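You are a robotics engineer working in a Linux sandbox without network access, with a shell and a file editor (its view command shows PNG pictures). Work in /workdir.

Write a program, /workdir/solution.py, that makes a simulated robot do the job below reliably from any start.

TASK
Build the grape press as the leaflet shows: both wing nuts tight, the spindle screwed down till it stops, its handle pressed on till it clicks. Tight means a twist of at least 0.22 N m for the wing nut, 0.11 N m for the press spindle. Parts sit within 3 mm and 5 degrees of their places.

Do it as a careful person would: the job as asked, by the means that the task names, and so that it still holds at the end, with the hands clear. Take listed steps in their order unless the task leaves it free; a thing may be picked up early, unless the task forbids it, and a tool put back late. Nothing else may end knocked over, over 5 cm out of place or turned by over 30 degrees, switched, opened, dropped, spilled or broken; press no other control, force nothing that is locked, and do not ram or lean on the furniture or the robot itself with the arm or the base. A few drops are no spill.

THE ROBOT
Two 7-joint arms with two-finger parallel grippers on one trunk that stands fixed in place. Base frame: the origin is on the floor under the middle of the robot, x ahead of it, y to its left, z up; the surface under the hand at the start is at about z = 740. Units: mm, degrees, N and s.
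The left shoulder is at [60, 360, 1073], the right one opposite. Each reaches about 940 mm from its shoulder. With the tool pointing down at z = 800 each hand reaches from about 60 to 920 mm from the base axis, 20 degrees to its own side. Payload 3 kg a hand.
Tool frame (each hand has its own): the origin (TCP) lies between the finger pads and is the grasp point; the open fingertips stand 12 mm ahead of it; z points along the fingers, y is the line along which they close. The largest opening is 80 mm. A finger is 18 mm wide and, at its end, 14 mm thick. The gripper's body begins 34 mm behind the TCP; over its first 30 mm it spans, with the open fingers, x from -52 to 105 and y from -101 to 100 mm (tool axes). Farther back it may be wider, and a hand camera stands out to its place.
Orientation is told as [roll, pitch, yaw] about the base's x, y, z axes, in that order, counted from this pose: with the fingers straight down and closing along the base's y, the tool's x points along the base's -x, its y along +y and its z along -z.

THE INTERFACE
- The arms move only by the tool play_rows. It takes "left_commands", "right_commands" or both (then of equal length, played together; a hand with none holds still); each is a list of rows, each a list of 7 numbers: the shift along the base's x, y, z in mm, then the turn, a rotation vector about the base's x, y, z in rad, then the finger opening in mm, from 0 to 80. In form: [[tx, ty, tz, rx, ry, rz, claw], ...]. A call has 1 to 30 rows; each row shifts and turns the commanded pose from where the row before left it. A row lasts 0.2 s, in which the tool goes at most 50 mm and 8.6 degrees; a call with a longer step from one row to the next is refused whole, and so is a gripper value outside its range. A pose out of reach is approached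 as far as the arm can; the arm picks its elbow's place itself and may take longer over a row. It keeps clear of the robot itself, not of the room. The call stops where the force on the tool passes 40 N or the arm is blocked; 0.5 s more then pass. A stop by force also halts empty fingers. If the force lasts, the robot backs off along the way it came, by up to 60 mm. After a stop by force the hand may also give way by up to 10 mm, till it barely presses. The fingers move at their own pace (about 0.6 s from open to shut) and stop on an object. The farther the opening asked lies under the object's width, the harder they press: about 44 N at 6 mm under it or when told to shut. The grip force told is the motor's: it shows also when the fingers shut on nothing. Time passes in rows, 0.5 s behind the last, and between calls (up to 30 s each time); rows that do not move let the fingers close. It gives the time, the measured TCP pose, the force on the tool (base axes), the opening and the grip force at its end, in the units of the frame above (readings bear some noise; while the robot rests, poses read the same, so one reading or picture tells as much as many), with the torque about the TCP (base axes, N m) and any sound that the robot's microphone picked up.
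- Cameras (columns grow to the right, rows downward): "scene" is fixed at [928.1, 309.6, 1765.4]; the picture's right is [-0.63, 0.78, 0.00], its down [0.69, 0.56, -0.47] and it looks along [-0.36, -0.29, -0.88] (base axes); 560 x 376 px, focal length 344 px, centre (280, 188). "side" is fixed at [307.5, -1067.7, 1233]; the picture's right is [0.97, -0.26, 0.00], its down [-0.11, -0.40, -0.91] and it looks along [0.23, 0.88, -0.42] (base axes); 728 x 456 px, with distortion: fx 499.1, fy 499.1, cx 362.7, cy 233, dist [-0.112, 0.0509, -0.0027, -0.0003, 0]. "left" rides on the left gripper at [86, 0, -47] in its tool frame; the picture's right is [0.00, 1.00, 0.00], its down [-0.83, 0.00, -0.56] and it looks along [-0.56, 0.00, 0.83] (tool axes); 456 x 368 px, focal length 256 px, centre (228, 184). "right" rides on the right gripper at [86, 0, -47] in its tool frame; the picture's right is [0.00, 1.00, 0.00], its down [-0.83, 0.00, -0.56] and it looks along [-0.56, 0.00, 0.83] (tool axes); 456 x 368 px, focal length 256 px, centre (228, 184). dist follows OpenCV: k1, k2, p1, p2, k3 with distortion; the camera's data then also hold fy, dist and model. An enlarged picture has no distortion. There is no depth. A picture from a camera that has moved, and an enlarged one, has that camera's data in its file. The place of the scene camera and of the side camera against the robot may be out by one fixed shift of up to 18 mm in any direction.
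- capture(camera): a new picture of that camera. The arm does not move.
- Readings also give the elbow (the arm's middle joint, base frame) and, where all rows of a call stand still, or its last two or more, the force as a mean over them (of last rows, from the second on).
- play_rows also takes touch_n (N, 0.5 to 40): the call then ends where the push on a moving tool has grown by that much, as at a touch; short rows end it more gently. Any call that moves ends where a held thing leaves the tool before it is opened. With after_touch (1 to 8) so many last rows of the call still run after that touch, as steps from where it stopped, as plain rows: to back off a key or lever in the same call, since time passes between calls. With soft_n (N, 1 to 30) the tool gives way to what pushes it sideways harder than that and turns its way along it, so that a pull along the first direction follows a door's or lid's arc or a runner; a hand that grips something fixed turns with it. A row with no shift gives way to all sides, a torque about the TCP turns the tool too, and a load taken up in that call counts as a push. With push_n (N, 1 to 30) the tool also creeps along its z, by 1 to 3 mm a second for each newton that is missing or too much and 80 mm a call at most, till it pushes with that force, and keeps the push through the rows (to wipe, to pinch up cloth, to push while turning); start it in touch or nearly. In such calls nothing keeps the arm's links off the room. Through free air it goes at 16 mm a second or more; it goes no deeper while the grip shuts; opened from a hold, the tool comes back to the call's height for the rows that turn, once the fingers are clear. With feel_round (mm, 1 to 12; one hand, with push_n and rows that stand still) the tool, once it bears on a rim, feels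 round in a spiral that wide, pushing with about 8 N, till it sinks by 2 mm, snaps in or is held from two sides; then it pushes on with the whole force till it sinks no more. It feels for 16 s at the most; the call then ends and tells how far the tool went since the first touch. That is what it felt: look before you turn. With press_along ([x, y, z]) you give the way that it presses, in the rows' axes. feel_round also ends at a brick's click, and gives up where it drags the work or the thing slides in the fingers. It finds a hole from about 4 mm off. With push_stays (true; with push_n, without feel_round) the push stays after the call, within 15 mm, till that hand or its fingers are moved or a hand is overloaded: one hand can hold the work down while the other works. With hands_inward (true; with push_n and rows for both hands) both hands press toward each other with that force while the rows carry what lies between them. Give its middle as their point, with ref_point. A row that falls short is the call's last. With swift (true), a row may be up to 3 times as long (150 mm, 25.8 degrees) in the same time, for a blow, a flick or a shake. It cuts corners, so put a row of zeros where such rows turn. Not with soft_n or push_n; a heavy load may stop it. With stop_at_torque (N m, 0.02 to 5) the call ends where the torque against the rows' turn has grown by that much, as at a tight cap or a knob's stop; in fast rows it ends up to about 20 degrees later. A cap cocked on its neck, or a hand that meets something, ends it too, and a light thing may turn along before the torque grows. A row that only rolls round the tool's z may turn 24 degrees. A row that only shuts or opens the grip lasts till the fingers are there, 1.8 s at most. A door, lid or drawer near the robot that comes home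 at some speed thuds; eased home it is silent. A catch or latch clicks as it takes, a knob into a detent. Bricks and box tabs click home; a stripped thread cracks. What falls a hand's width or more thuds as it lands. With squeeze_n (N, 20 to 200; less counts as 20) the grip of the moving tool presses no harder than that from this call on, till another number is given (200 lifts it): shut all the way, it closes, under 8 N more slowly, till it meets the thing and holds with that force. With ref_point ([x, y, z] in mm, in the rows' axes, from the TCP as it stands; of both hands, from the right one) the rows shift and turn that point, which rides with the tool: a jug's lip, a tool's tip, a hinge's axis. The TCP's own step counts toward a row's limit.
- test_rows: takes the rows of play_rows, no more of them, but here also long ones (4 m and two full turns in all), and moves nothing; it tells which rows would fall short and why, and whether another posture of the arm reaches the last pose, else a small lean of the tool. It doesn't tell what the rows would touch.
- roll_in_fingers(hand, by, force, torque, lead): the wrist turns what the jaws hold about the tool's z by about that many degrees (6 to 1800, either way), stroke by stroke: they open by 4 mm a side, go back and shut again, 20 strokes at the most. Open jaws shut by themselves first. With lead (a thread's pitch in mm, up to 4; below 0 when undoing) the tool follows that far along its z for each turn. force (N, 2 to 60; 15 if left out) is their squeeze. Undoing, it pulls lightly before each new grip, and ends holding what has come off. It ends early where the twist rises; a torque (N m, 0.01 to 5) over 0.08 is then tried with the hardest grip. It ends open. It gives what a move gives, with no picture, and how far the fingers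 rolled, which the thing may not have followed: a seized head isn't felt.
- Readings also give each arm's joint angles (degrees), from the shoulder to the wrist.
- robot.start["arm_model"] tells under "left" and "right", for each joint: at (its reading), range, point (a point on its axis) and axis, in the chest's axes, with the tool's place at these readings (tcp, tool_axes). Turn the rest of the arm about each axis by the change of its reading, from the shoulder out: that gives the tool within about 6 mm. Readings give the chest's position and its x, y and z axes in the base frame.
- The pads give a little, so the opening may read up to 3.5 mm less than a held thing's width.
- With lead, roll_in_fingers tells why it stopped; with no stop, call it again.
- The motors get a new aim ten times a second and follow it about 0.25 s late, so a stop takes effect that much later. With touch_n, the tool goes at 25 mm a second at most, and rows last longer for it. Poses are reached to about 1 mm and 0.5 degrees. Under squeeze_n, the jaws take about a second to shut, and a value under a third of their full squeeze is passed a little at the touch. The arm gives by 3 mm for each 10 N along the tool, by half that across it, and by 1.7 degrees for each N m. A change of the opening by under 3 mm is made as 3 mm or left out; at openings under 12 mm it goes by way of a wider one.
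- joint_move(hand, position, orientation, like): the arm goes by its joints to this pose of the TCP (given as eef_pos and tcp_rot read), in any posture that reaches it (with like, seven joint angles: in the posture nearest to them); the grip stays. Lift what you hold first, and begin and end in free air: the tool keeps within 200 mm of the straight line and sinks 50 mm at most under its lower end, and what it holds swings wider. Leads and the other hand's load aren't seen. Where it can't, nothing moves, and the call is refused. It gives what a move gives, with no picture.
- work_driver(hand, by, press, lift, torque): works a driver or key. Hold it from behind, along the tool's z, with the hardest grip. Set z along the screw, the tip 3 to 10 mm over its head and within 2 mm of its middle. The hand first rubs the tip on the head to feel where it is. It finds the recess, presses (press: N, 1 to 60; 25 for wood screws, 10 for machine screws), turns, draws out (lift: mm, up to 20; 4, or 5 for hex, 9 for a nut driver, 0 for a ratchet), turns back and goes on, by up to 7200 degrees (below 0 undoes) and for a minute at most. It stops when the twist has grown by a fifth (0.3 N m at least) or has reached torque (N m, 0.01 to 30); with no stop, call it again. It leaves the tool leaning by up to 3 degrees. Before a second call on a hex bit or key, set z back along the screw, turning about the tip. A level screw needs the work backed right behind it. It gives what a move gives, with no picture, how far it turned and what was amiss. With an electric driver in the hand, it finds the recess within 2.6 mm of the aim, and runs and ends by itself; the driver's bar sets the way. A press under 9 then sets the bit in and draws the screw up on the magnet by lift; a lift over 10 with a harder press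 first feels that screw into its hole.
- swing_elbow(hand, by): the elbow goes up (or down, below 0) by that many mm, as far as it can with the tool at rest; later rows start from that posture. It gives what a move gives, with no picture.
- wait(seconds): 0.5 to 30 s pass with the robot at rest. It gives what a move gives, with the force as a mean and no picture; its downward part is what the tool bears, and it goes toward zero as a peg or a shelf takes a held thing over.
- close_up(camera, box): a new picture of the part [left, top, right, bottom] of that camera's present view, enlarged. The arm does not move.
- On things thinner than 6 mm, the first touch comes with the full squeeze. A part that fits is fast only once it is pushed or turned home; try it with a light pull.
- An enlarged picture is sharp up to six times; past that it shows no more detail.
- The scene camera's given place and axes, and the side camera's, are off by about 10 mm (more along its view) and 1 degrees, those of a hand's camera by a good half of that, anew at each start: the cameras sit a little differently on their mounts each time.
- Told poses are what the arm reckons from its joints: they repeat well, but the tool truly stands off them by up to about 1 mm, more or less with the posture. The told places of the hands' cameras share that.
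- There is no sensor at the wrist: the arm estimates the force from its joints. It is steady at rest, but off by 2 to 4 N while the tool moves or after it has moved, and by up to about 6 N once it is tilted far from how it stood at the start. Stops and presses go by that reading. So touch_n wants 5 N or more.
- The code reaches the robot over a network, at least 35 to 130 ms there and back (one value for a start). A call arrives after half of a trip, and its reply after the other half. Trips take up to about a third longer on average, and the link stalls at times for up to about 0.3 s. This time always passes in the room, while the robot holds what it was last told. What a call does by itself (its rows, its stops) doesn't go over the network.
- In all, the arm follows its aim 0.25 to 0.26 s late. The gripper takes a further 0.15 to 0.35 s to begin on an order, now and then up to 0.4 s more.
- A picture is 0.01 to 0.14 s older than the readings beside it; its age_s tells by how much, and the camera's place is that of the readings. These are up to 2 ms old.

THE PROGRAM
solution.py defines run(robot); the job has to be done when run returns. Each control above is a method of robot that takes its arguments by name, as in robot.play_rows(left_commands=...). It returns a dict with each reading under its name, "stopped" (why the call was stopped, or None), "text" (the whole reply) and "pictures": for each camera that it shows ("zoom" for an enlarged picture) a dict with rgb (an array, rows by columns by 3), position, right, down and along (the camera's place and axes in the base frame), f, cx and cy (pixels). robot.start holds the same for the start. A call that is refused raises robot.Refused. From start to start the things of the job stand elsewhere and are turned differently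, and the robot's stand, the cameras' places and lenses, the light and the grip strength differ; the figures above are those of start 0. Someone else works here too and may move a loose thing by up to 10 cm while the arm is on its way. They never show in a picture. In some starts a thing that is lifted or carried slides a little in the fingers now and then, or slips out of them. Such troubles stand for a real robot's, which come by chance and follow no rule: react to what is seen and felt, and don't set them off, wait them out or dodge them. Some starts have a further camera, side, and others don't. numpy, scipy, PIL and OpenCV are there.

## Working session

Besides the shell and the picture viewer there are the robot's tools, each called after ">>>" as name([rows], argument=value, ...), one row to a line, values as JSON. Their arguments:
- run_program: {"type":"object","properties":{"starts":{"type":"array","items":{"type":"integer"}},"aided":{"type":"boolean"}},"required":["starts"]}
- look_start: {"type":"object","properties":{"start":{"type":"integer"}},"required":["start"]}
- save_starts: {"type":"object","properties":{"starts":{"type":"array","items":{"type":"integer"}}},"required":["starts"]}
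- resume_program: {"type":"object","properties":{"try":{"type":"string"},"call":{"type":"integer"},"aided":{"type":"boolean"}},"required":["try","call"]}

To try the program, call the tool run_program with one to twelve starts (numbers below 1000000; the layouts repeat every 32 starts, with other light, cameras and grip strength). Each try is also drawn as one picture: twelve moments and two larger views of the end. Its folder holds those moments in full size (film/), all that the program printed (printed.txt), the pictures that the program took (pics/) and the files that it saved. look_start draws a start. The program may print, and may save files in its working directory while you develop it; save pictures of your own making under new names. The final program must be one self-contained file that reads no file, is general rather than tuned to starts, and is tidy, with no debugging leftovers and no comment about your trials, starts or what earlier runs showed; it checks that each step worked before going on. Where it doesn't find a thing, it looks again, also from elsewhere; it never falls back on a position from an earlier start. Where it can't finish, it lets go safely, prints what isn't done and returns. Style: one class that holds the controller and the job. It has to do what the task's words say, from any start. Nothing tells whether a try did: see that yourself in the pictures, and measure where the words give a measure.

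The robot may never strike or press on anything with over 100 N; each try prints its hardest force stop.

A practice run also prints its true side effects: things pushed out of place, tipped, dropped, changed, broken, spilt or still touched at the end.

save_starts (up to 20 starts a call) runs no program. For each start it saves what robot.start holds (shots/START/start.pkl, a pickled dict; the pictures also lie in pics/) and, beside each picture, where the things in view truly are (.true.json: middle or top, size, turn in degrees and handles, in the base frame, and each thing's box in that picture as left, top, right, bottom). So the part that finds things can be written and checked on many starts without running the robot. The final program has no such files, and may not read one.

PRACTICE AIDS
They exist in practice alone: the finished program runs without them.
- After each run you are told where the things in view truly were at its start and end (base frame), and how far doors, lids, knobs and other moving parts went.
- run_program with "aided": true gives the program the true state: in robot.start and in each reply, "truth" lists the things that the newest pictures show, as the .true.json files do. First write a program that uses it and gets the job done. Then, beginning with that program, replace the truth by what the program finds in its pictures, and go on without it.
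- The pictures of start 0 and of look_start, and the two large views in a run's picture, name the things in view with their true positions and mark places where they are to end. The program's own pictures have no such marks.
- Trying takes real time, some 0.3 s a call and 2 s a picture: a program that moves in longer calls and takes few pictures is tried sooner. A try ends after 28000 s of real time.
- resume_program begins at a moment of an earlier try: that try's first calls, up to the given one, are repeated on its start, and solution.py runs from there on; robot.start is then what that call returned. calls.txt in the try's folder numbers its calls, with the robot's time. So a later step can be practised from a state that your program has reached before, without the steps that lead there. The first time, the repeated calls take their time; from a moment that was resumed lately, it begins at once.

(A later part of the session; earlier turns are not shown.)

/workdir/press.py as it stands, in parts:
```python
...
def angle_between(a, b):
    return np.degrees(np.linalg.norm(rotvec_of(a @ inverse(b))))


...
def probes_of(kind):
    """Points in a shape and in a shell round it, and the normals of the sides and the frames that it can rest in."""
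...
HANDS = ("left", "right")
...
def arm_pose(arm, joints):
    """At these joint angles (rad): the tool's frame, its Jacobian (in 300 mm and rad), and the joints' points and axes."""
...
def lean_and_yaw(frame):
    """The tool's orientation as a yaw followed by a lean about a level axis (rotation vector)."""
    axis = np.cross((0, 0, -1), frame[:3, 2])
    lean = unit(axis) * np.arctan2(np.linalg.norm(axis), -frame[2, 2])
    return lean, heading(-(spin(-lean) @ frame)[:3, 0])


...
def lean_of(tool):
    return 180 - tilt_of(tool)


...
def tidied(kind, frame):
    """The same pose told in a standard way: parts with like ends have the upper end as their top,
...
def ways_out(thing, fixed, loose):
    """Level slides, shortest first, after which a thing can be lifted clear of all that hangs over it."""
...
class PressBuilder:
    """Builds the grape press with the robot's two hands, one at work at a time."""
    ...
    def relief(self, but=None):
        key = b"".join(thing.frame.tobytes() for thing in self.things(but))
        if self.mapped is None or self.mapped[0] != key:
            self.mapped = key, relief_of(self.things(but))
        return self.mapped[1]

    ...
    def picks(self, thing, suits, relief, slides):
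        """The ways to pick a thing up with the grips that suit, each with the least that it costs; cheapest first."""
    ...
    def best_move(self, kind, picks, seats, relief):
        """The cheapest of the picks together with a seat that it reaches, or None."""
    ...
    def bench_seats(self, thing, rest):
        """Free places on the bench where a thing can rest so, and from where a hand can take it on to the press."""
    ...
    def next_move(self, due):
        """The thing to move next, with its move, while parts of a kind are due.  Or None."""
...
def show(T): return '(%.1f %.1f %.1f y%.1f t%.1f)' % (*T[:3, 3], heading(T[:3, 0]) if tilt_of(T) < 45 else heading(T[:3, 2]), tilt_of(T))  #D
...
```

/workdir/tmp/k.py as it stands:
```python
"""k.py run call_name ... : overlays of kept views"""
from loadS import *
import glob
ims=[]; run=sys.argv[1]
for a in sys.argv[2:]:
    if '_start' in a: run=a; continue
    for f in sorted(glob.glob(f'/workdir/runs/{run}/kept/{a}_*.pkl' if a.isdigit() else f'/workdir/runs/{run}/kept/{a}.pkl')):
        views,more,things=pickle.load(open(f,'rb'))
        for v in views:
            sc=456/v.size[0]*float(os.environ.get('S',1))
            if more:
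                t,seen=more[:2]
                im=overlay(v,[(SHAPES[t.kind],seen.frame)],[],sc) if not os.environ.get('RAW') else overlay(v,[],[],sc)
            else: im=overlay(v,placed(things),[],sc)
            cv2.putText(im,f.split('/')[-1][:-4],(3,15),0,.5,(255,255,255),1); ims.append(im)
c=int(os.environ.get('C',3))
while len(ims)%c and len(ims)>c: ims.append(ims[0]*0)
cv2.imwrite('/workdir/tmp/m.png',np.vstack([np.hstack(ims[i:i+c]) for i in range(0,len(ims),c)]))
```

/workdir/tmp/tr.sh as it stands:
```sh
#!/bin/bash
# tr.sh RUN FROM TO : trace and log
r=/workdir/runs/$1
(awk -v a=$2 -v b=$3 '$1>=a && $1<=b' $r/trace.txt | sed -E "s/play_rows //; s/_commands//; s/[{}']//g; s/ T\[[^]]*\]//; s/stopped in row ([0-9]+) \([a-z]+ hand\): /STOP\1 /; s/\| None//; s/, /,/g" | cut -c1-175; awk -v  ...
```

```bash
cd /workdir; tmp/tr.sh 029_start49 288 312; grep -A4 "== 302$" runs/029_start49/text.txt | cut -c1-500; tmp/tr.sh 029_start56 254 275;  grep -A4 "== 266$" runs/029_start56/text.txt | cut -c1-500
```

```text
288 401.8 left: 2 | [392.1,80.6,882.4] [-0.3,0.6,-67.6] F[1.1,-1.2,0.5] gap 14.1 J[10,2,29,150,-2,30,-26] 
290.5   >> 290 402 hold stave 0.85 len 112 d[0.2 0.0 0.2|-0.0 0.2 0.0] gap 14.1
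291.5   >> 291 402 seat base 0.66 len 999 d[-0.7 -0.1 -0.4|0.0 0.0 0.0]
292 402.9 left: 1 | [391.2,80.5,882.2] [-0.3,0.6,-67.6] F[0.9,-0.5,0.0] gap 14.1 J[11,2,29,150,-2,30,-26] 
293 405.6 left: 8,touch_n: 14 | [391.1,80.6,851.8] [-0.3,0.6,-67.6] F[-3.5,1.3,8.4] gap 14.1 J[11,7,28,150,-8,25,-22] 
293.5   >> 293 406 put stave d[0.3 -0.2 -0.2|0.2 0.4 -0.0] F [-3.5  1.3  8.4]
294 406.4 left: 1 | [391.1,80.6,851.8] [-0.3,0.6,-67.6] F[-1.4,-0.5,-0.4] gap 14.1 J[11,7,28,150,-8,25,-22] 
295 407.9 left: 1 | [391.1,80.6,851.8] [-0.3,0.6,-67.6] F[-1.5,-0.8,-0.6] gap 23.0 J[11,7,28,150,-8,25,-22] 
296 409.7 left: 6 | [390.7,80.7,883.5] [-0.3,0.6,-67.6] F[2.1,-1.5,0.5] gap 23.0 J[11,1,29,150,-1,30,-26] 
298.5   >> 298 410 seated stave 0.70 len 182 d[-0.8 -0.0 -0.5|0.0 -0.1 0.1]
298.5   >> 298 410 MOUNTED stave
298.5   >> 298 410 plan stave (224.5 231.9 738.6 y-90.3 t0.3) right lean 23 slide [0. 0. 0.] w14 /22 to (626.4 -246.3 740.0 y0.0 t0.0) cost 19
299 427.1 left: 23 | [249.6,679.3,1129.7] [-0.3,0.1,0.1] F[0.7,-1.3,-0.6] gap 23.0 J[-37,-36,-18,142,-11,73,-49] 
300 428.3 swing_elbow hand: left,by: 400 | [250.1,679.2,1129.6] [-0.3,0.1,0.1] F[0.7,0.0,0.1] gap 23.0 J[-51,-34,-7,142,-4,72,-55] 
301 435.1 right: 30 | [465.7,15.1,963.7] [-4.6,10.6,-176.9] F[1.1,-0.4,-0.2] gap 30.0 J[17,5,26,133,-11,31,-132] 
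302 437.6 right: 13 | [233.5,220.8,914.4] [-0.1,14.7,-121.6] F[0.6,1.4,0.1] gap 30.0 J[34,23,39,124,-36,28,-138] 
302.5   >> 302 438 TROUBLE the arm fell short @move_part>glide
303 438.4 right: 1,touch_n: 25 | [233.8,220.7,914.6] [-0.1,14.7,-121.6] F[0.7,1.7,0.1] gap 30.0 J[34,22,39,124,-36,28,-138] 
303.5   >> 303 438 plan stave (224.5 231.9 738.6 y-90.3 t0.3) right lean 23 slide [0. 0. 0.] w14 /22 to (626.4 -246.3 740.0 y0.0 t0.0) cost 17
304 450.7 right: 6 | [233.8,220.7,914.6] [-0.1,14.7,-121.7] F[0.4,1.8,0.0] gap 30.0 J[34,22,39,124,-36,28,-138] 
304.5   >> 304 451 TROUBLE the arm fell short @move_part>glide
305 451.5 right: 1,touch_n: 25 | [233.8,220.7,914.6] [-0.1,14.7,-121.7] F[0.2,1.8,-0.2] gap 30.0 J[34,22,39,124,-36,28,-138] 
305.5   >> 305 452 plan stave (224.5 231.9 738.6 y-90.3 t0.3) right lean 23 slide [0. 0. 0.] w14 /22 to (626.4 -246.3 740.0 y0.0 t0.0) cost 17
306 463.5 right: 6 | [233.8,220.7,914.6] [-0.1,14.7,-121.7] F[0.4,2.0,-0.5] gap 30.0 J[34,22,39,124,-36,28,-138] 
306.5   >> 306 464 TROUBLE the arm fell short @move_part>glide
307 464.4 right: 1,touch_n: 25 | [233.8,220.7,914.6] [-0.1,14.7,-121.6] F[0.5,2.0,-0.1] gap 30.0 J[34,22,39,124,-36,28,-138] 
307.5   >> 307 464 plan stave (224.5 231.9 738.6 y-90.3 t0.3) right lean 23 slide [0. 0. 0.] w14 /22 to (626.4 -246.3 740.0 y0.0 t0.0) cost 17
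308 476.7 right: 6 | [233.8,220.7,914.6] [-0.1,14.7,-121.7] F[0.4,2.0,-0.3] gap 30.0 J[34,22,39,124,-36,28,-138] 
308.5   >> 308 477 TROUBLE the arm fell short @move_part>glide
309 477.5 right: 1,touch_n: 25 | [233.8,220.7,914.6] [-0.1,14.7,-121.6] F[0.5,2.0,-0.3] gap 30.0 J[34,22,39,124,-36,28,-138] 
309.5   >> 309 478 plan stave (224.5 231.9 738.6 y-90.3 t0.3) right lean 23 slide [0. 0. 0.] w14 /22 to (626.4 -246.3 740.0 y0.0 t0.0) cost 17
310 489.7 right: 6 | [233.8,220.7,914.6] [-0.1,14.7,-121.6] F[0.6,2.0,0.0] gap 30.0 J[34,22,39,124,-36,28,-138] 
310.5   >> 310 490 TROUBLE the arm fell short @move_part>glide
311 490.5 right: 1,touch_n: 25 | [233.8,220.7,914.6] [-0.1,14.7,-121.6] F[0.5,2.0,-0.2] gap 30.0 J[34,22,39,124,-36,28,-138] 
311.5   >> 311 490 plan stave (224.5 231.9 738.6 y-90.3 t0.3) right lean 23 slide [0. 0. 0.] w14 /22 to (626.4 -246.3 740.0 y0.0 t0.0) cost 17
312 504.4 right: 6 | [233.8,220.7,914.6] [-0.1,14.7,-121.6] F[0.6,2.0,-0.2] gap 30.0 J[34,22,39,124,-36,28,-138] 
312.5   >> 312 504 TROUBLE the arm fell short @move_part>glide
== 302
right hand out of reach, approached as far as the arm can: row 9 (row 9: the arm would meet the other arm; short by 12.0 mm and 2.0 degrees)
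right joints allow a turn about the tool's z of: [190.0, -90.0]
== 303
right joints allow a turn about the tool's z of: [190.0, -90.0]
254 328.9 right: 7,touch_n: 14 | [556.2,-45.8,850.9] [-0.1,-15.0,-157.5] F[-0.1,-0.6,6.4] gap 14.0 J[31,31,1,106,2,57,-172] 
254.5   >> 254 329 put stave d[0.3 0.6 -0.1|0.0 -0.0 0.1] F [-0.1 -0.6  6.4]
255 329.7 right: 1 | [556.0,-45.9,850.9] [-0.2,-14.9,-157.5] F[3.0,1.4,2.8] gap 14.0 J[31,31,1,106,2,57,-172] 
256 331.0 right: 1 | [555.8,-46.3,849.9] [-0.2,-14.9,-157.5] F[1.7,0.9,1.4] gap 23.0 J[31,31,1,106,2,57,-172] 
257 333.1 right: 7 | [555.3,-46.2,898.3] [-0.2,-14.9,-157.5] F[-0.2,2.1,-0.3] gap 23.0 J[30,26,2,106,2,62,-172] 
259.5   >> 259 333 seated stave 0.66 len 221 d[-0.1 0.3 0.5|-0.1 -0.4 0.0]
259.5   >> 259 333 MOUNTED stave
259.5   >> 259 333 plan stave (350.1 376.1 740.0 y101.0 t0.0) right lean 0 slide [0. 0. 0.] w6 /0 to (556.9 46.2 782.0 y157.5 t0.0) cost 11
260 343.1 right: 20 | [349.8,375.5,865.9] [0.0,0.2,100.9] F[1.7,2.2,2.7] gap 23.0 J[69,62,-2,51,1,67,-33] 
262.5   >> 262 343 confirm stave 0.49 d[-1.0 0.1 0.0|-0.0 -0.0 0.1] far 0.49 d[-1.0 0.1 0.0|-0.0 -0.0 0.2]
263 348.6 right: 22 | [351.4,378.8,913.3] [-0.1,15.0,-30.0] F[0.4,2.5,0.9] gap 23.0 J[72,59,-13,52,28,71,86] 
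266 355.2 right: 28 | [347.8,379.6,913.3] [-4.9,7.0,110.7] F[2.1,1.2,-0.6] gap 23.0 J[53,74,56,36,-61,88,-28] 
266.5   >> 266 355 TROUBLE the arm fell short @move_part>glide
267 356.0 right: 1,touch_n: 25 | [347.9,379.7,913.5] [-4.9,6.9,110.6] F[2.2,1.3,-0.5] gap 23.0 J[53,74,56,36,-61,88,-28] 
267.5   >> 267 356 plan stave (350.1 376.1 740.0 y101.0 t0.0) right lean 0 slide [0. 0. 0.] w6 /0 to (556.9 46.2 782.0 y157.5 t0.0) cost 11
268 363.2 right: 7 | [350.3,375.7,867.1] [-0.1,0.2,100.8] F[1.4,0.7,-1.2] gap 23.0 J[44,75,58,48,-57,78,-16] 
269 365.0 swing_elbow hand: right,by: 400 | [350.2,376.1,867.1] [-0.1,0.1,100.8] F[1.5,1.7,-1.0] gap 23.0 J[60,63,18,51,-18,68,-26] 
271.5   >> 271 365 confirm stave 0.48 d[-1.1 0.2 0.0|-0.0 -0.0 0.1] far 0.48 d[-1.1 0.1 0.0|-0.0 -0.0 0.2]
272 370.5 right: 22 | [352.1,378.2,915.1] [-0.2,15.1,-30.3] F[0.2,1.9,0.1] gap 23.0 J[62,58,7,52,10,69,92] 
275 376.7 right: 28 | [348.2,379.9,914.6] [-4.8,7.1,110.6] F[-0.1,2.2,-1.1] gap 23.0 J[56,72,47,35,-52,86,-30] 
275.5   >> 275 377 TROUBLE the arm fell short @move_part>glide
== 266
right hand out of reach, approached as far as the arm can: row 20 (row 20: the arm would meet the other arm; short by 0.0 mm and 8.0 degrees)
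right joints allow a turn about the tool's z of: [10.0, -180.0]
== 267
right joints allow a turn about the tool's z of: [10.0, -180.0]
```

```bash
cd /workdir/tmp; cat > x.py <<'E'
from loadS import *
np.set_printoptions(suppress=True,linewidth=150)
for run,c in(('029_start49',303),('029_start56',267)):
    s=pickle.load(open(f'/workdir/runs/{run}/state/{c}.pkl','rb')); r=s['reading']
    for h in HANDS:
        f,_,pts,ax=arm_pose(s['arms'][h],np.radians(r[h+'_joint angles']))
        print(run,h,r[h+'_joint angles'],r[h+'_eef_pos'],r[h+'_elbow']); print(np.round(pts).astype(int).tolist())
E
python x.py; cd ..; grep -n "plan\|inspect\|confirm" runs/029_start56/log.txt | tail -8 | cut -c1-150; tail -12 runs/029_start56/trace.txt | cut -c1-220; grep -h "out of reach" runs/02[689]*/text.txt | sed -E 's/[0-9.]+/N/g' | sort | uniq -c
```

```text
029_start49 left [-50.7, -33.7, -7.2, 142.1, -4.1, 71.8, -55.3] [249.9, 679.4, 1129.5] [-16.0, 283.1, 1381.0]
[[60, 360, 1073], [60, 360, 1073], [-51, 224, 1336], [-16, 284, 1381], [201, 608, 1337], [201, 608, 1337], [251, 680, 1230]]
029_start49 right [34.4, 22.5, 38.6, 123.6, -36.5, 28.3, -138.4] [233.8, 220.7, 914.6] [180.1, -214.9, 1340.2]
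[[60, -360, 1073], [60, -360, 1073], [160, -292, 1365], [180, -215, 1340], [223, 91, 1098], [223, 91, 1098], [221, 199, 1012]]
029_start56 left [-48.0, -34.0, -9.5, 142.2, -5.7, 71.6, -54.2] [250.1, 680.0, 1129.2] [-23.0, 288.1, 1381.0]
[[60, 360, 1073], [60, 360, 1073], [-58, 229, 1335], [-23, 288, 1380], [199, 609, 1337], [199, 609, 1337], [250, 680, 1229]]
029_start56 right [53.2, 74.5, 56.2, 35.8, -61.2, 88.2, -27.9] [347.9, 379.7, 913.5] [195.0, -65.0, 1112.8]
[[60, -360, 1073], [60, -360, 1073], [243, -116, 1157], [195, -65, 1113], [312, 309, 1125], [312, 309, 1125], [336, 388, 1013]]
117:458 862 plan stave (350.1 376.1 740.0 y101.0 t0.0) right lean 0 slide [0. 0. 0.] w6 /0 to (556.9 46.2 782.0 y157.5 t0.0) cost 11
118:462 872 confirm stave 0.06 d[0.5 0.1 0.0|-0.0 -0.0 0.2] far 0.10 d[-0.2 3.4 0.0|-0.0 -0.0 0.1]
120:467 884 plan stave (350.1 376.1 740.0 y101.0 t0.0) right lean 0 slide [0. 0. 0.] w6 /0 to (556.9 46.2 782.0 y157.5 t0.0) cost 11
121:471 894 confirm stave 0.06 d[0.7 0.1 0.0|-0.0 -0.0 0.3] far 0.10 d[0.2 3.3 0.0|0.0 0.0 -0.1]
123:476 907 plan stave (350.1 376.1 740.0 y101.0 t0.0) right lean 0 slide [0. 0. 0.] w6 /0 to (556.9 46.2 782.0 y157.5 t0.0) cost 11
124:480 916 confirm stave 0.06 d[0.3 0.1 0.0|-0.0 -0.0 0.2] far 0.10 d[-0.4 3.3 -0.0|-0.0 -0.0 0.4]
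126:485 929 plan stave (350.1 376.1 740.0 y101.0 t0.0) right lean 0 slide [0. 0. 0.] w6 /0 to (556.9 46.2 782.0 y157.5 t0.0) cost 11
127:489 939 confirm stave 0.06 d[0.5 0.2 0.0|-0.0 -0.0 0.3] far 0.10 d[0.1 3.6 0.0|0.0 0.0 -0.4]
481 922.0 play_rows {'right_commands': 22} | [351.7, 378.5, 914.8] [-0.2, 14.7, -29.9] F[-0.2, 1.6, -0.6] T[-0.06, -0.09, -0.19] gap 23.0 J[66, 58, -1, 52, 17, 70, 89] | None
484 928.6 play_rows {'right_commands': 28} | [347.3, 379.2, 914.9] [-4.8, 7.6, 114.6] F[-2.0, 3.1, -0.8] T[-0.22, -0.34, -0.2] gap 23.0 J[53, 74, 57, 36, -62, 88, -32] | None
485 929.4 play_rows {'right_commands': 1, 'touch_n': 25} | [347.8, 378.9, 914.7] [-4.8, 7.6, 114.5] F[-2.1, 3.4, -0.8] T[-0.3, -0.36, -0.19] gap 23.0 J[53, 74, 57, 36, -62, 88, -31] | None
486 937.0 play_rows {'right_commands': 8} | [350.6, 375.9, 867.0] [0.0, 0.4, 100.7] F[0.7, 2.6, 0.4] T[-0.39, -0.08, -0.17] gap 23.0 J[44, 78, 65, 47, -64, 81, -15] | None
487 939.2 swing_elbow {'hand': 'right', 'by': 400} | [350.6, 375.9, 866.7] [0.0, 0.2, 100.7] F[1.2, 3.1, -1.1] T[-0.54, 0.01, -0.14] gap 23.0 J[65, 62, 7, 50, -7, 68, -30] | None
490 944.7 play_rows {'right_commands': 22} | [352.1, 378.5, 913.9] [0.0, 15.3, -30.1] F[1.9, 0.5, -0.3] T[-0.14, 0.14, -0.21] gap 23.0 J[68, 58, -6, 52, 21, 70, 88] | None
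493 951.8 play_rows {'right_commands': 28} | [348.1, 380.0, 914.0] [-4.6, 7.9, 114.3] F[1.9, 1.7, -0.9] T[-0.26, 0.09, 0.01] gap 23.0 J[55, 76, 57, 32, -62, 90, -33] | None
494 952.7 play_rows {'right_commands': 1, 'touch_n': 25} | [348.5, 379.8, 914.1] [-4.6, 7.9, 114.2] F[1.5, 1.4, -0.8] T[-0.26, 0.07, -0.01] gap 23.0 J[55, 76, 57, 32, -62, 90, -33] | None
495 959.4 play_rows {'right_commands': 30} | [592.6, -444.4, 1044.5] [-1.7, 3.5, 45.5] F[0.7, 3.9, -1.5] T[-0.28, 0.05, -0.09] gap 23.0 J[-92, 31, 93, 120, -38, 69, -28] | None
496 964.0 play_rows {'right_commands': 20} | [250.3, -680.1, 1130.0] [0.0, 0.2, 0.2] F[0.0, 3.5, -0.5] T[-0.41, 0.06, -0.18] gap 23.0 J[-154, 78, 128, 136, -53, 105, -9] | None
497 965.2 swing_elbow {'hand': 'right', 'by': 400} | [250.7, -679.7, 1130.0] [0.0, 0.2, 0.2] F[1.4, 3.5, -1.8] T[-0.37, 0.2, -0.02] gap 23.0 J[-164, 67, 128, 138, -46, 96, -16] | None
498 970.4 joint_move {'hand': 'right', 'position': [250.0, -680.0, 1130.0], 'orientation': [0, 0, 0], 'like': [-59.307878414007185, -33.6054818269946, 0.0007814671587271706, 142.2833738128899, 0.0011451493547056757, 71.3
    413 left hand out of reach, approached as far as the arm can: row N
      7 left hand out of reach, approached as far as the arm can: row N (row N: joint N at its end (N is at the shoulder); short by N mm and N degrees)
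    472 right hand out of reach, approached as far as the arm can: row N
     50 right hand out of reach, approached as far as the arm can: row N (row N: the arm would meet the other arm; short by N mm and N degrees)
```

View /workdir/runs/029_start56/film.png

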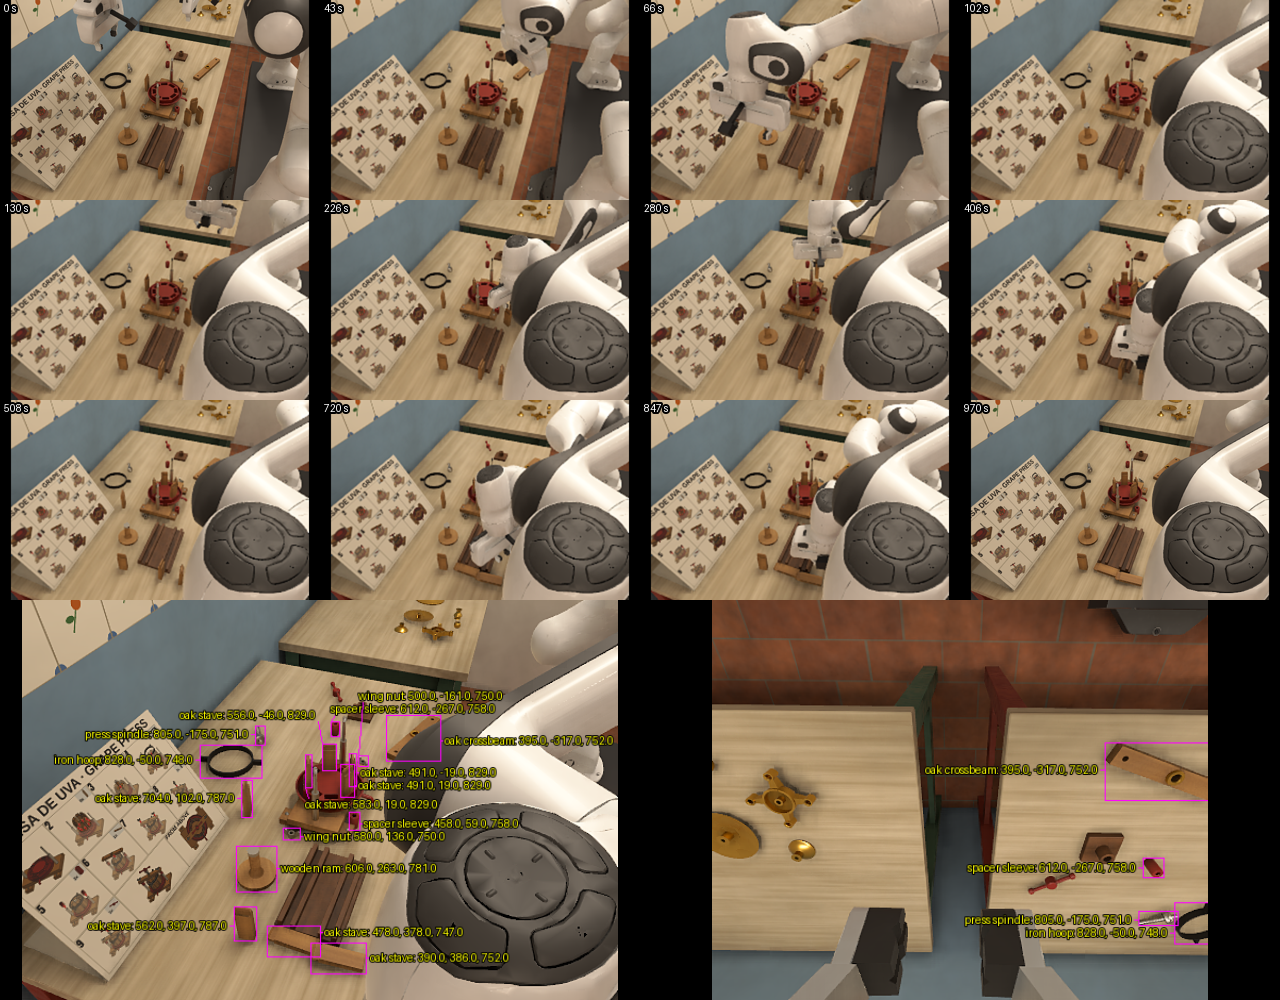

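```bash
cd /workdir; grep "confirm" runs/029_start56/log.txt | awk '{printf "%s:%s ", $1,$5}'; echo; grep -h -B2 -A3 "out of reach.*row [0-9]*$" runs/029_start48/text.txt | head -20 | cut -c1-250; cd tmp; cat > x.py <<'E'
from loadS import *
np.set_printoptions(suppress=True,linewidth=150)
j=PressBuilder.__new__(PressBuilder); j.__dict__.update(pickle.load(open('/workdir/runs/029_start49/state/305.pkl','rb')))
print([(h,show(f)) for h,f in j.balks])
t,m=j.next_move('stave'); tool=t.frame@m.grip.frame; print(show(tool),m.cost,m.least,[ (angle_between(f,tool),(f-tool)[:3,3]) for h,f in j.balks])
for p in islice(j.picks(t,lambda g:True,j.relief(t),[np.zeros(3)]),25): print(p.hand,round(p.cost,1),round(lean_of(t.frame@p.grip.frame)),round(lean_and_yaw(t.frame@p.grip.frame)[1]),p.grip.width,end=' | ')
E
python x.py
```

```text
168:0.55 193:0.64 216:0.64 239:0.64 262:0.49 271:0.48 280:0.48 289:0.50 299:0.50 308:0.48 317:0.49 331:0.48 340:0.10 354:0.06 363:0.06 372:0.06 381:0.06 390:0.09 399:0.06 408:0.06 417:0.06 426:0.06 435:0.06 444:0.06 453:0.05 462:0.06 471:0.06 480:0.06 489:0.06 
right joints allow a turn about the tool's z of: [240.0, -210.0]
== 2
right hand out of reach, approached as far as the arm can: row 1
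== 3
left joints allow a turn about the tool's z of: [250.0, -80.0]
== 5
--
left joints allow a turn about the tool's z of: [120.0, -210.0]
== 15
left hand out of reach, approached as far as the arm can: row 1
== 18
left joints allow a turn about the tool's z of: [40.0, -310.0]
== 19
left hand out of reach, approached as far as the arm can: row 1
== 22
left joints allow a turn about the tool's z of: [160.0, -160.0]
== 28
--
left joints allow a turn about the tool's z of: [60.0, -270.0]
== 47
[('right', '(222.7 226.2 913.6 y60.0 t165.0)'), ('right', '(222.7 226.2 913.6 y60.0 t165.0)')]
(224.2 231.0 808.4 y89.1 t157.4) 16.932410962804923 2.759950652461647 [(np.float64(151.8441090751093), array([ -1.53280157,  -4.87025878, 105.1426782 ])), (np.float64(151.8441090751093), array([ -1.53280157,  -4.87025878, 105.1426782 ]))]
right 8.1 23 90 14 | right 8.7 30 90 14 | right 12.1 38 -90 14 | right 11.0 38 90 14 | right 13.7 15 180 30 | right 18.7 22 0 30 | right 16.0 22 180 30 | left 15.1 45 -90 14 | left 15.1 45 90 14 | right 19.3 30 0 30 | right 16.1 30 180 30 | left 14.8 53 -90 14 | left 14.8 53 90 14 | left 14.5 60 -90 14 | left 15.6 60 90 14 | left 25.2 60 -90 14 | right 22.7 15 180 30 | right 24.7 22 0 30 | right 22.0 22 180 30 | right 24.8 30 0 30 | right 21.7 30 180 30 | left 31.3 60 -90 14 | right 27.9 37 0 30 | right 25.1 37 180 30 | right 30.7 45 0 30 | 
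```

```bash
cd /workdir; tmp/tr.sh 029_start56 318 341 | cut -c1-150; cd tmp; python k.py 029_start56 331 340 354
```

```text
318 482.7 right: 22 | [352.2,378.2,914.1] [-0.4,15.1,-30.1] F[0.4,1.3,-0.4] gap 23.0 J[63,58,4,52,13,69,91] 
321 489.5 right: 28 | [348.4,379.1,913.8] [-5.1,8.1,114.4] F[1.1,1.4,-0.8] gap 23.0 J[51,79,71,35,-77,93,-31] 
321.5   >> 321 490 TROUBLE the arm fell short @move_part>glide
322 490.4 right: 1,touch_n: 25 | [348.2,379.1,913.9] [-5.1,8.0,114.3] F[1.1,1.5,-0.7] gap 23.0 J[51,79,71,35,-77,93,-30] 
322.5   >> 322 490 plan stave (350.1 376.1 740.0 y101.0 t0.0) right lean 0 slide [0. 0. 0.] w6 /0 to (556.9 46.2 782.0 y157.5 t0.0) cost 11
323 502.1 right: 30 | [591.9,-444.7,1044.6] [-1.2,3.1,45.3] F[1.3,2.4,-0.8] gap 23.0 J[-84,71,105,116,-68,97,-10] 
324 506.8 right: 20 | [249.4,-680.1,1130.3] [0.4,-0.1,-0.3] F[2.5,2.8,-0.8] gap 23.0 J[-147,87,129,135,-58,113,-4] 
325 508.1 swing_elbow hand: right,by: 400 | [249.7,-679.8,1130.0] [0.4,-0.1,-0.2] F[2.0,1.8,0.1] gap 23.0 J[-163,68,128,138,-47,96,-15] 
326 514.4 joint_move hand: right,position: [250.0,-680.0,1130.0],orientation: [0,0,0],like: [-59.307878414007185,-33.6054818269946,0.00078146715872717
327 521.1 right: 30 | [654.6,-148.9,967.5] [-0.3,0.1,62.4] F[0.2,1.7,-0.6] gap 23.0 J[-11,24,34,106,-16,54,-32] 
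328 526.1 right: 22 | [350.4,375.9,866.5] [0.1,0.2,101.1] F[1.7,3.3,-2.3] gap 23.0 J[52,67,34,49,-33,71,-22] 
329 527.9 swing_elbow hand: right,by: 400 | [350.4,375.8,866.5] [0.1,0.2,101.1] F[1.5,3.4,-2.4] gap 23.0 J[52,67,34,49,-33,71,-22] 
331.5   >> 331 528 confirm stave 0.48 d[-1.2 0.0 0.0|-0.0 -0.0 0.2] far 0.48 d[-1.2 0.0 0.0|-0.0 -0.0 0.2]
332 533.4 right: 22 | [352.2,378.4,914.5] [0.1,15.1,-30.0] F[0.9,0.5,-0.7] gap 23.0 J[54,60,22,53,-4,68,97] 
335 539.4 right: 28 | [348.4,379.0,914.0] [-4.6,7.8,114.8] F[-0.4,2.6,-2.2] gap 23.0 J[52,77,64,35,-70,91,-32] 
335.5   >> 335 539 TROUBLE the arm fell short @move_part>glide
336 540.3 right: 1,touch_n: 25 | [348.1,379.1,914.3] [-4.6,7.7,114.6] F[-0.3,2.6,-1.1] gap 23.0 J[52,77,65,35,-70,91,-31] 
336.5   >> 336 540 plan stave (350.1 376.1 740.0 y101.0 t0.0) right lean 0 slide [0. 0. 0.] w6 /0 to (556.9 46.2 782.0 y157.5 t0.0) cost 11
337 547.8 right: 8 | [349.9,376.0,867.5] [0.0,0.0,100.8] F[0.4,1.8,0.0] gap 23.0 J[43,79,67,48,-66,81,-15] 
338 549.9 swing_elbow hand: right,by: 400 | [350.4,374.7,862.1] [0.2,0.6,100.8] F[4.1,1.7,1.3] gap 23.0 J[61,64,16,50,-15,68,-27] 
340.5   >> 340 550 confirm stave 0.10 d[1.0 0.5 -0.0|-0.0 -0.0 0.4] far 0.11 d[1.9 0.7 0.0|0.0 0.0 -3.1]
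341 555.4 right: 22 | [351.9,379.3,914.9] [-0.2,15.0,-30.4] F[0.3,1.1,1.4] gap 23.0 J[64,58,4,52,13,69,91] 
```

View /workdir/tmp/m.png

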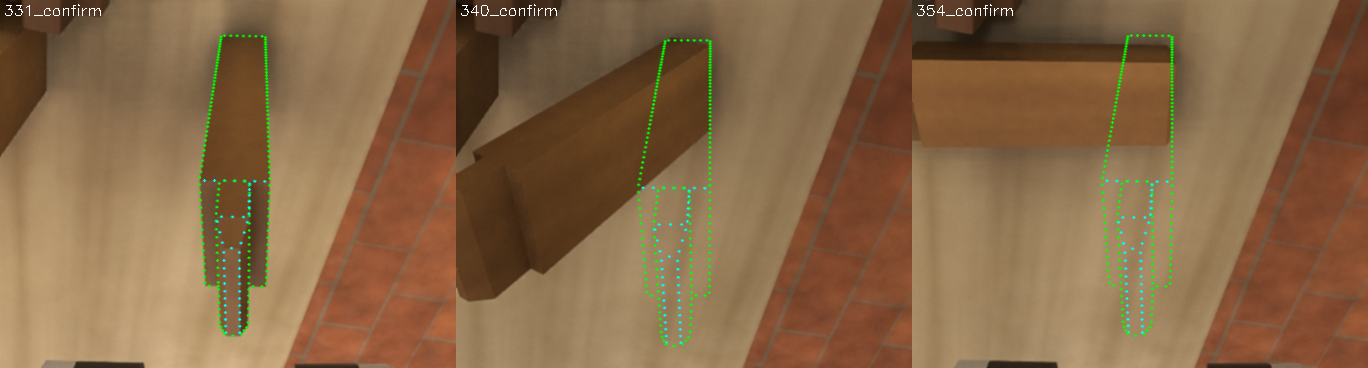

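```bash
cd /workdir; f(){ awk -v a=$2 -v b=$3 '$1>=a && $1<=b' runs/$1/log.txt | grep -v "seat \|hold " | cut -c1-165; echo; }; f 029_start54 420 500; f 029_start58 325 560; f 029_start59 355 420
```

```text
429 574 put stave d[0.0 0.7 -0.1|-0.0 0.0 -0.3] F [-1.2  0.6  4.9]
434 578 seated stave 0.61 len 204 d[-0.1 0.3 0.1|-0.1 -0.1 -0.1]
434 578 MOUNTED stave
446 597 inspect stave 0.63 (476.1 436.0 746.4 y166.4 t90.1) -> (476.1 436.3 747.0 y166.3 t90.0) 3 
446 597 TROUBLE no stave can be picked up @move_part>step
479 624 found stave (476.1 436.1 747.0 y166.4 t90.0) 0.59 
479 624 plan stave (476.1 436.1 747.0 y166.4 t90.0) left lean 0 slide [0. 0. 0.] w30 /0 to (484.7 549.0 747.0 y30.0 t90.0) cost 20
488 642 inspect stave 0.64 (476.1 436.1 747.0 y166.4 t90.0) -> (475.9 436.2 747.0 y166.4 t90.0) 3 
488 642 plan stave (475.9 436.2 747.0 y166.4 t90.0) left lean 0 slide [0. 0. 0.] w30 /0 to (484.7 549.0 747.0 y30.0 t90.0) cost 20
491 649 confirm stave 0.76 d[0.4 0.1 0.0|0.0 0.0 0.0] far 0.76 d[0.4 0.1 0.0|0.0 0.0 0.0]

326 403 confirm stave 0.62 d[-0.2 -0.1 0.0|0.0 0.0 -0.4] far 0.62 d[-0.2 -0.1 0.0|0.0 0.0 -0.5]
331 414 TROUBLE stopped in row 8 (left hand): the held thing left the tool; the commanded pose is now the measured one @move_part>lift_off
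364 436 found stave (634.7 86.8 747.0 y-3.5 t90.0) 0.70 
364 436 plan stave (634.7 86.8 747.0 y-3.5 t90.0) left lean 23 slide [7. 4. 0.] w30 /23 to (527.5 381.7 747.0 y60.0 t90.0) cost 22
374 453 inspect stave 0.70 (634.7 86.8 747.0 y-3.5 t90.0) -> (634.5 87.0 747.0 y-3.5 t90.0) 3 
374 453 plan stave (634.5 87.0 747.0 y-3.5 t90.0) left lean 15 slide [7. 4. 0.] w30 /15 to (527.5 381.7 747.0 y60.0 t90.0) cost 25
378 463 confirm stave 0.81 d[0.1 0.2 0.0|0.0 -0.0 -0.0] far 0.81 d[0.0 0.2 0.0|-0.0 0.0 0.0]
398 494 confirm stave 0.69 d[-0.4 -0.0 0.0|0.0 0.0 0.2] far 0.69 d[-0.4 -0.0 0.0|0.0 0.0 0.2]
398 494 plan stave (527.1 381.7 747.0 y60.2 t90.0) left lean 45 slide [0. 0. 0.] w30 /45 to (701.2 197.9 740.0 y30.0 t0.0) cost 21
408 508 inspect stave 0.72 (527.1 381.7 747.0 y60.2 t90.0) -> (527.2 381.7 747.0 y60.1 t90.0) 3 
408 508 plan stave (527.2 381.7 747.0 y60.1 t90.0) left lean 45 slide [0. 0. 0.] w30 /45 to (701.2 197.9 740.0 y30.0 t0.0) cost 21
412 519 confirm stave 0.60 d[0.1 0.0 0.0|0.0 -0.0 -0.0] far 0.59 d[0.1 0.0 0.0|-0.0 -0.0 -0.0]
430 550 confirm stave 0.58 d[0.0 -0.1 0.0|0.0 0.0 -0.2] far 0.58 d[0.0 -0.1 0.0|0.0 0.0 -0.4]
430 550 plan stave (701.2 197.8 740.0 y29.8 t0.0) left lean 8 slide [0. 0. 0.] w14 /8 to (606.4 -96.3 782.0 y-157.5 t0.0) cost 8
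434 555 confirm stave 0.66 d[-0.1 0.4 0.0|0.0 0.0 0.1] far 0.67 d[-0.1 0.4 0.0|0.0 0.0 0.1]
449 580 put stave d[-0.4 -0.3 -0.5|-0.2 -0.0 -0.0] F [-0.6  1.9  6.3]
454 584 seated stave 0.62 len 183 d[0.1 -0.2 0.1|-0.1 -0.1 0.0]
454 584 MOUNTED stave
464 598 inspect stave 0.69 (476.7 105.8 747.0 y-87.5 t90.0) -> (477.0 105.8 747.0 y-87.4 t90.0) 3 
464 598 TROUBLE no stave can be picked up @move_part>step
495 619 found stave (477.0 105.9 747.0 y-87.5 t90.0) 0.65 
495 619 plan stave (477.0 105.9 747.0 y-87.5 t90.0) right lean 15 slide [0. 0. 0.] w30 /15 to (776.2 -549.6 747.0 y90.0 t90.0) cost 33
510 652 inspect stave 0.75 (477.0 105.9 747.0 y-87.5 t90.0) -> (476.2 105.8 748.0 y-87.4 t90.0) 3 free
510 652 TROUBLE no stave can be picked up @move_part>step
544 677 found stave (476.1 105.8 747.0 y-87.4 t90.0) 0.75 
554 694 inspect stave 0.77 (476.1 105.8 747.0 y-87.4 t90.0) -> (476.3 105.8 747.0 y-87.4 t90.0) 3 
554 694 TROUBLE no stave can be picked up @move_part>step

358 457 put stave d[-0.2 0.6 -0.3|-0.2 -0.2 0.2] F [-2.7  0.8  5.6]
363 460 seated stave 0.77 len 183 d[0.1 0.3 0.2|0.1 0.0 0.2]
363 460 MOUNTED stave
374 478 inspect stave 0.64 (415.6 398.5 747.5 y-166.6 t89.9) -> (415.9 398.5 747.0 y-166.6 t90.0) 3 
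374 478 TROUBLE no stave can be picked up @move_part>step
408 504 found stave (415.7 398.5 747.0 y-166.6 t90.0) 0.67 
408 504 plan stave (415.7 398.5 747.0 y-166.6 t90.0) right lean 7 slide [0. 0. 0.] w30 /7 to (503.8 -347.1 747.0 y-30.0 t90.0) cost 22
```

```bash
cd /workdir/tmp; ls ../runs/029_start54/state | sort -n | sed -n '10,22p' | tr '\n' ' '; cat > x.py <<'E'
from loadS import *
np.set_printoptions(suppress=True,linewidth=150)
def load(run,c):
    j=PressBuilder.__new__(PressBuilder); j.__dict__.update(pickle.load(open(f'/workdir/runs/{run}/state/{c}.pkl','rb'))); return j
if __name__=='__main__':
  for run,c in(('029_start54',434),('029_start54',479),('029_start59',363),('029_start58',454)):
    j=load(run,c); t=next(t for t in j.loose if t.kind=='stave'); relief=j.relief(t)
    print(run,c,show(t.frame),t.frame[2,:3].round(2), 'ways',ways_out(t,j.fixed,j.loose))
    print('  picks',[(p.hand[0],round(p.cost,1),round(lean_of(t.frame@p.grip.frame)),p.grip.width,round(p.grip.frame[2,3]),p.grip.mounts) for p in islice(j.picks(t,lambda g:True,relief,ways_out(t,j.fixed,j.loose)),6)])
    rests=[tidied('stave',r) for r in probes_of('stave').rests]
    for rest in rests:
        picks=list(islice(j.picks(t,lambda grip: lean_of(rest @ grip.frame) < 61 and abs((rest @ grip.frame)[2, 1]) < 0.57,relief,[np.zeros(3)]),12))
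        seats=j.bench_seats(t,rest); m=picks and j.best_move('stave',picks,seats,relief)
        print('   rest',rest[2].round(2),len(picks),len(seats),m and round(m.cost))
E
python x.py
```

```text
385.pkl 408.pkl 434.pkl 446.pkl 447.pkl 479.pkl 488.pkl 519.pkl 554.pkl 577.pkl 603.pkl 617.pkl 648.pkl 029_start54 434 (476.1 436.0 746.4 y166.4 t90.1) [-0. -1. -0.] ways [array([0., 0., 0.])]
  picks [('l', np.float64(10.7), 0, 30, 64, np.False_), ('l', np.float64(11.0), 7, 30, 64, np.False_), ('l', np.float64(12.3), 8, 30, 64, np.False_), ('l', np.float64(17.2), 15, 30, 63, np.False_), ('l', np.float64(11.2), 15, 30, 63, np.False_), ('l', np.float64(13.6), 15, 30, 65, np.False_)]
   rest [ 1.  0.  0. 15.] 0 96 []
   rest [0. 1. 0. 7.] 0 96 []
   rest [0. 0. 1. 0.] 0 120 []
   rest [-0.  0. -1. 95.] 5 120 None
029_start54 479 (476.1 436.1 747.0 y166.4 t90.0) [0. 1. 0.] ways [array([0., 0., 0.])]
  picks [('l', np.float64(10.5), 0, 30, 64, np.False_), ('l', np.float64(12.1), 7, 30, 64, np.False_), ('l', np.float64(10.8), 7, 30, 64, np.False_), ('l', np.float64(13.5), 15, 30, 65, np.False_), ('l', np.float64(11.0), 15, 30, 63, np.False_), ('l', np.float64(17.0), 15, 30, 63, np.False_)]
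   rest [ 1.  0.  0. 15.] 0 96 []
   rest [0. 1. 0. 7.] 12 96 20
   rest [0. 0. 1. 0.] 0 120 []
   rest [-0.  0. -1. 95.] 5 120 None
029_start59 363 (415.6 398.5 747.5 y-166.6 t89.9) [ 0. -1.  0.] ways [array([0., 0., 0.])]
  picks [('l', np.float64(19.3), 15, 30, 63, np.False_), ('l', np.float64(13.3), 15, 30, 63, np.False_), ('l', np.float64(13.3), 23, 30, 63, np.False_), ('r', np.float64(8.9), 7, 30, 64, np.False_), ('r', np.float64(10.7), 7, 30, 64, np.False_), ('l', np.float64(13.3), 30, 30, 63, np.False_)]
   rest [ 1.  0.  0. 15.] 0 120 []
   rest [0. 1. 0. 7.] 0 120 []
   rest [0. 0. 1. 0.] 4 120 None
   rest [-0.  0. -1. 95.] 5 120 None
029_start58 454 (476.7 105.8 747.0 y-87.5 t90.0) [-0. -1. -0.] ways [array([0., 0., 0.])]
  picks [('l', np.float64(21.2), 7, 30, 22, np.False_), ('l', np.float64(22.5), 15, 30, 21, np.False_), ('l', np.float64(19.4), 15, 30, 21, np.False_), ('l', np.float64(22.7), 0, 30, 6, np.False_), ('l', np.float64(20.3), 22, 30, 21, np.False_), ('r', np.float64(21.7), 7, 30, 22, np.False_)]
   rest [ 1.  0.  0. 15.] 0 120 []
   rest [0. 1. 0. 7.] 0 120 []
   rest [0. 0. 1. 0.] 0 120 []
   rest [-0.  0. -1. 95.] 0 120 []
```

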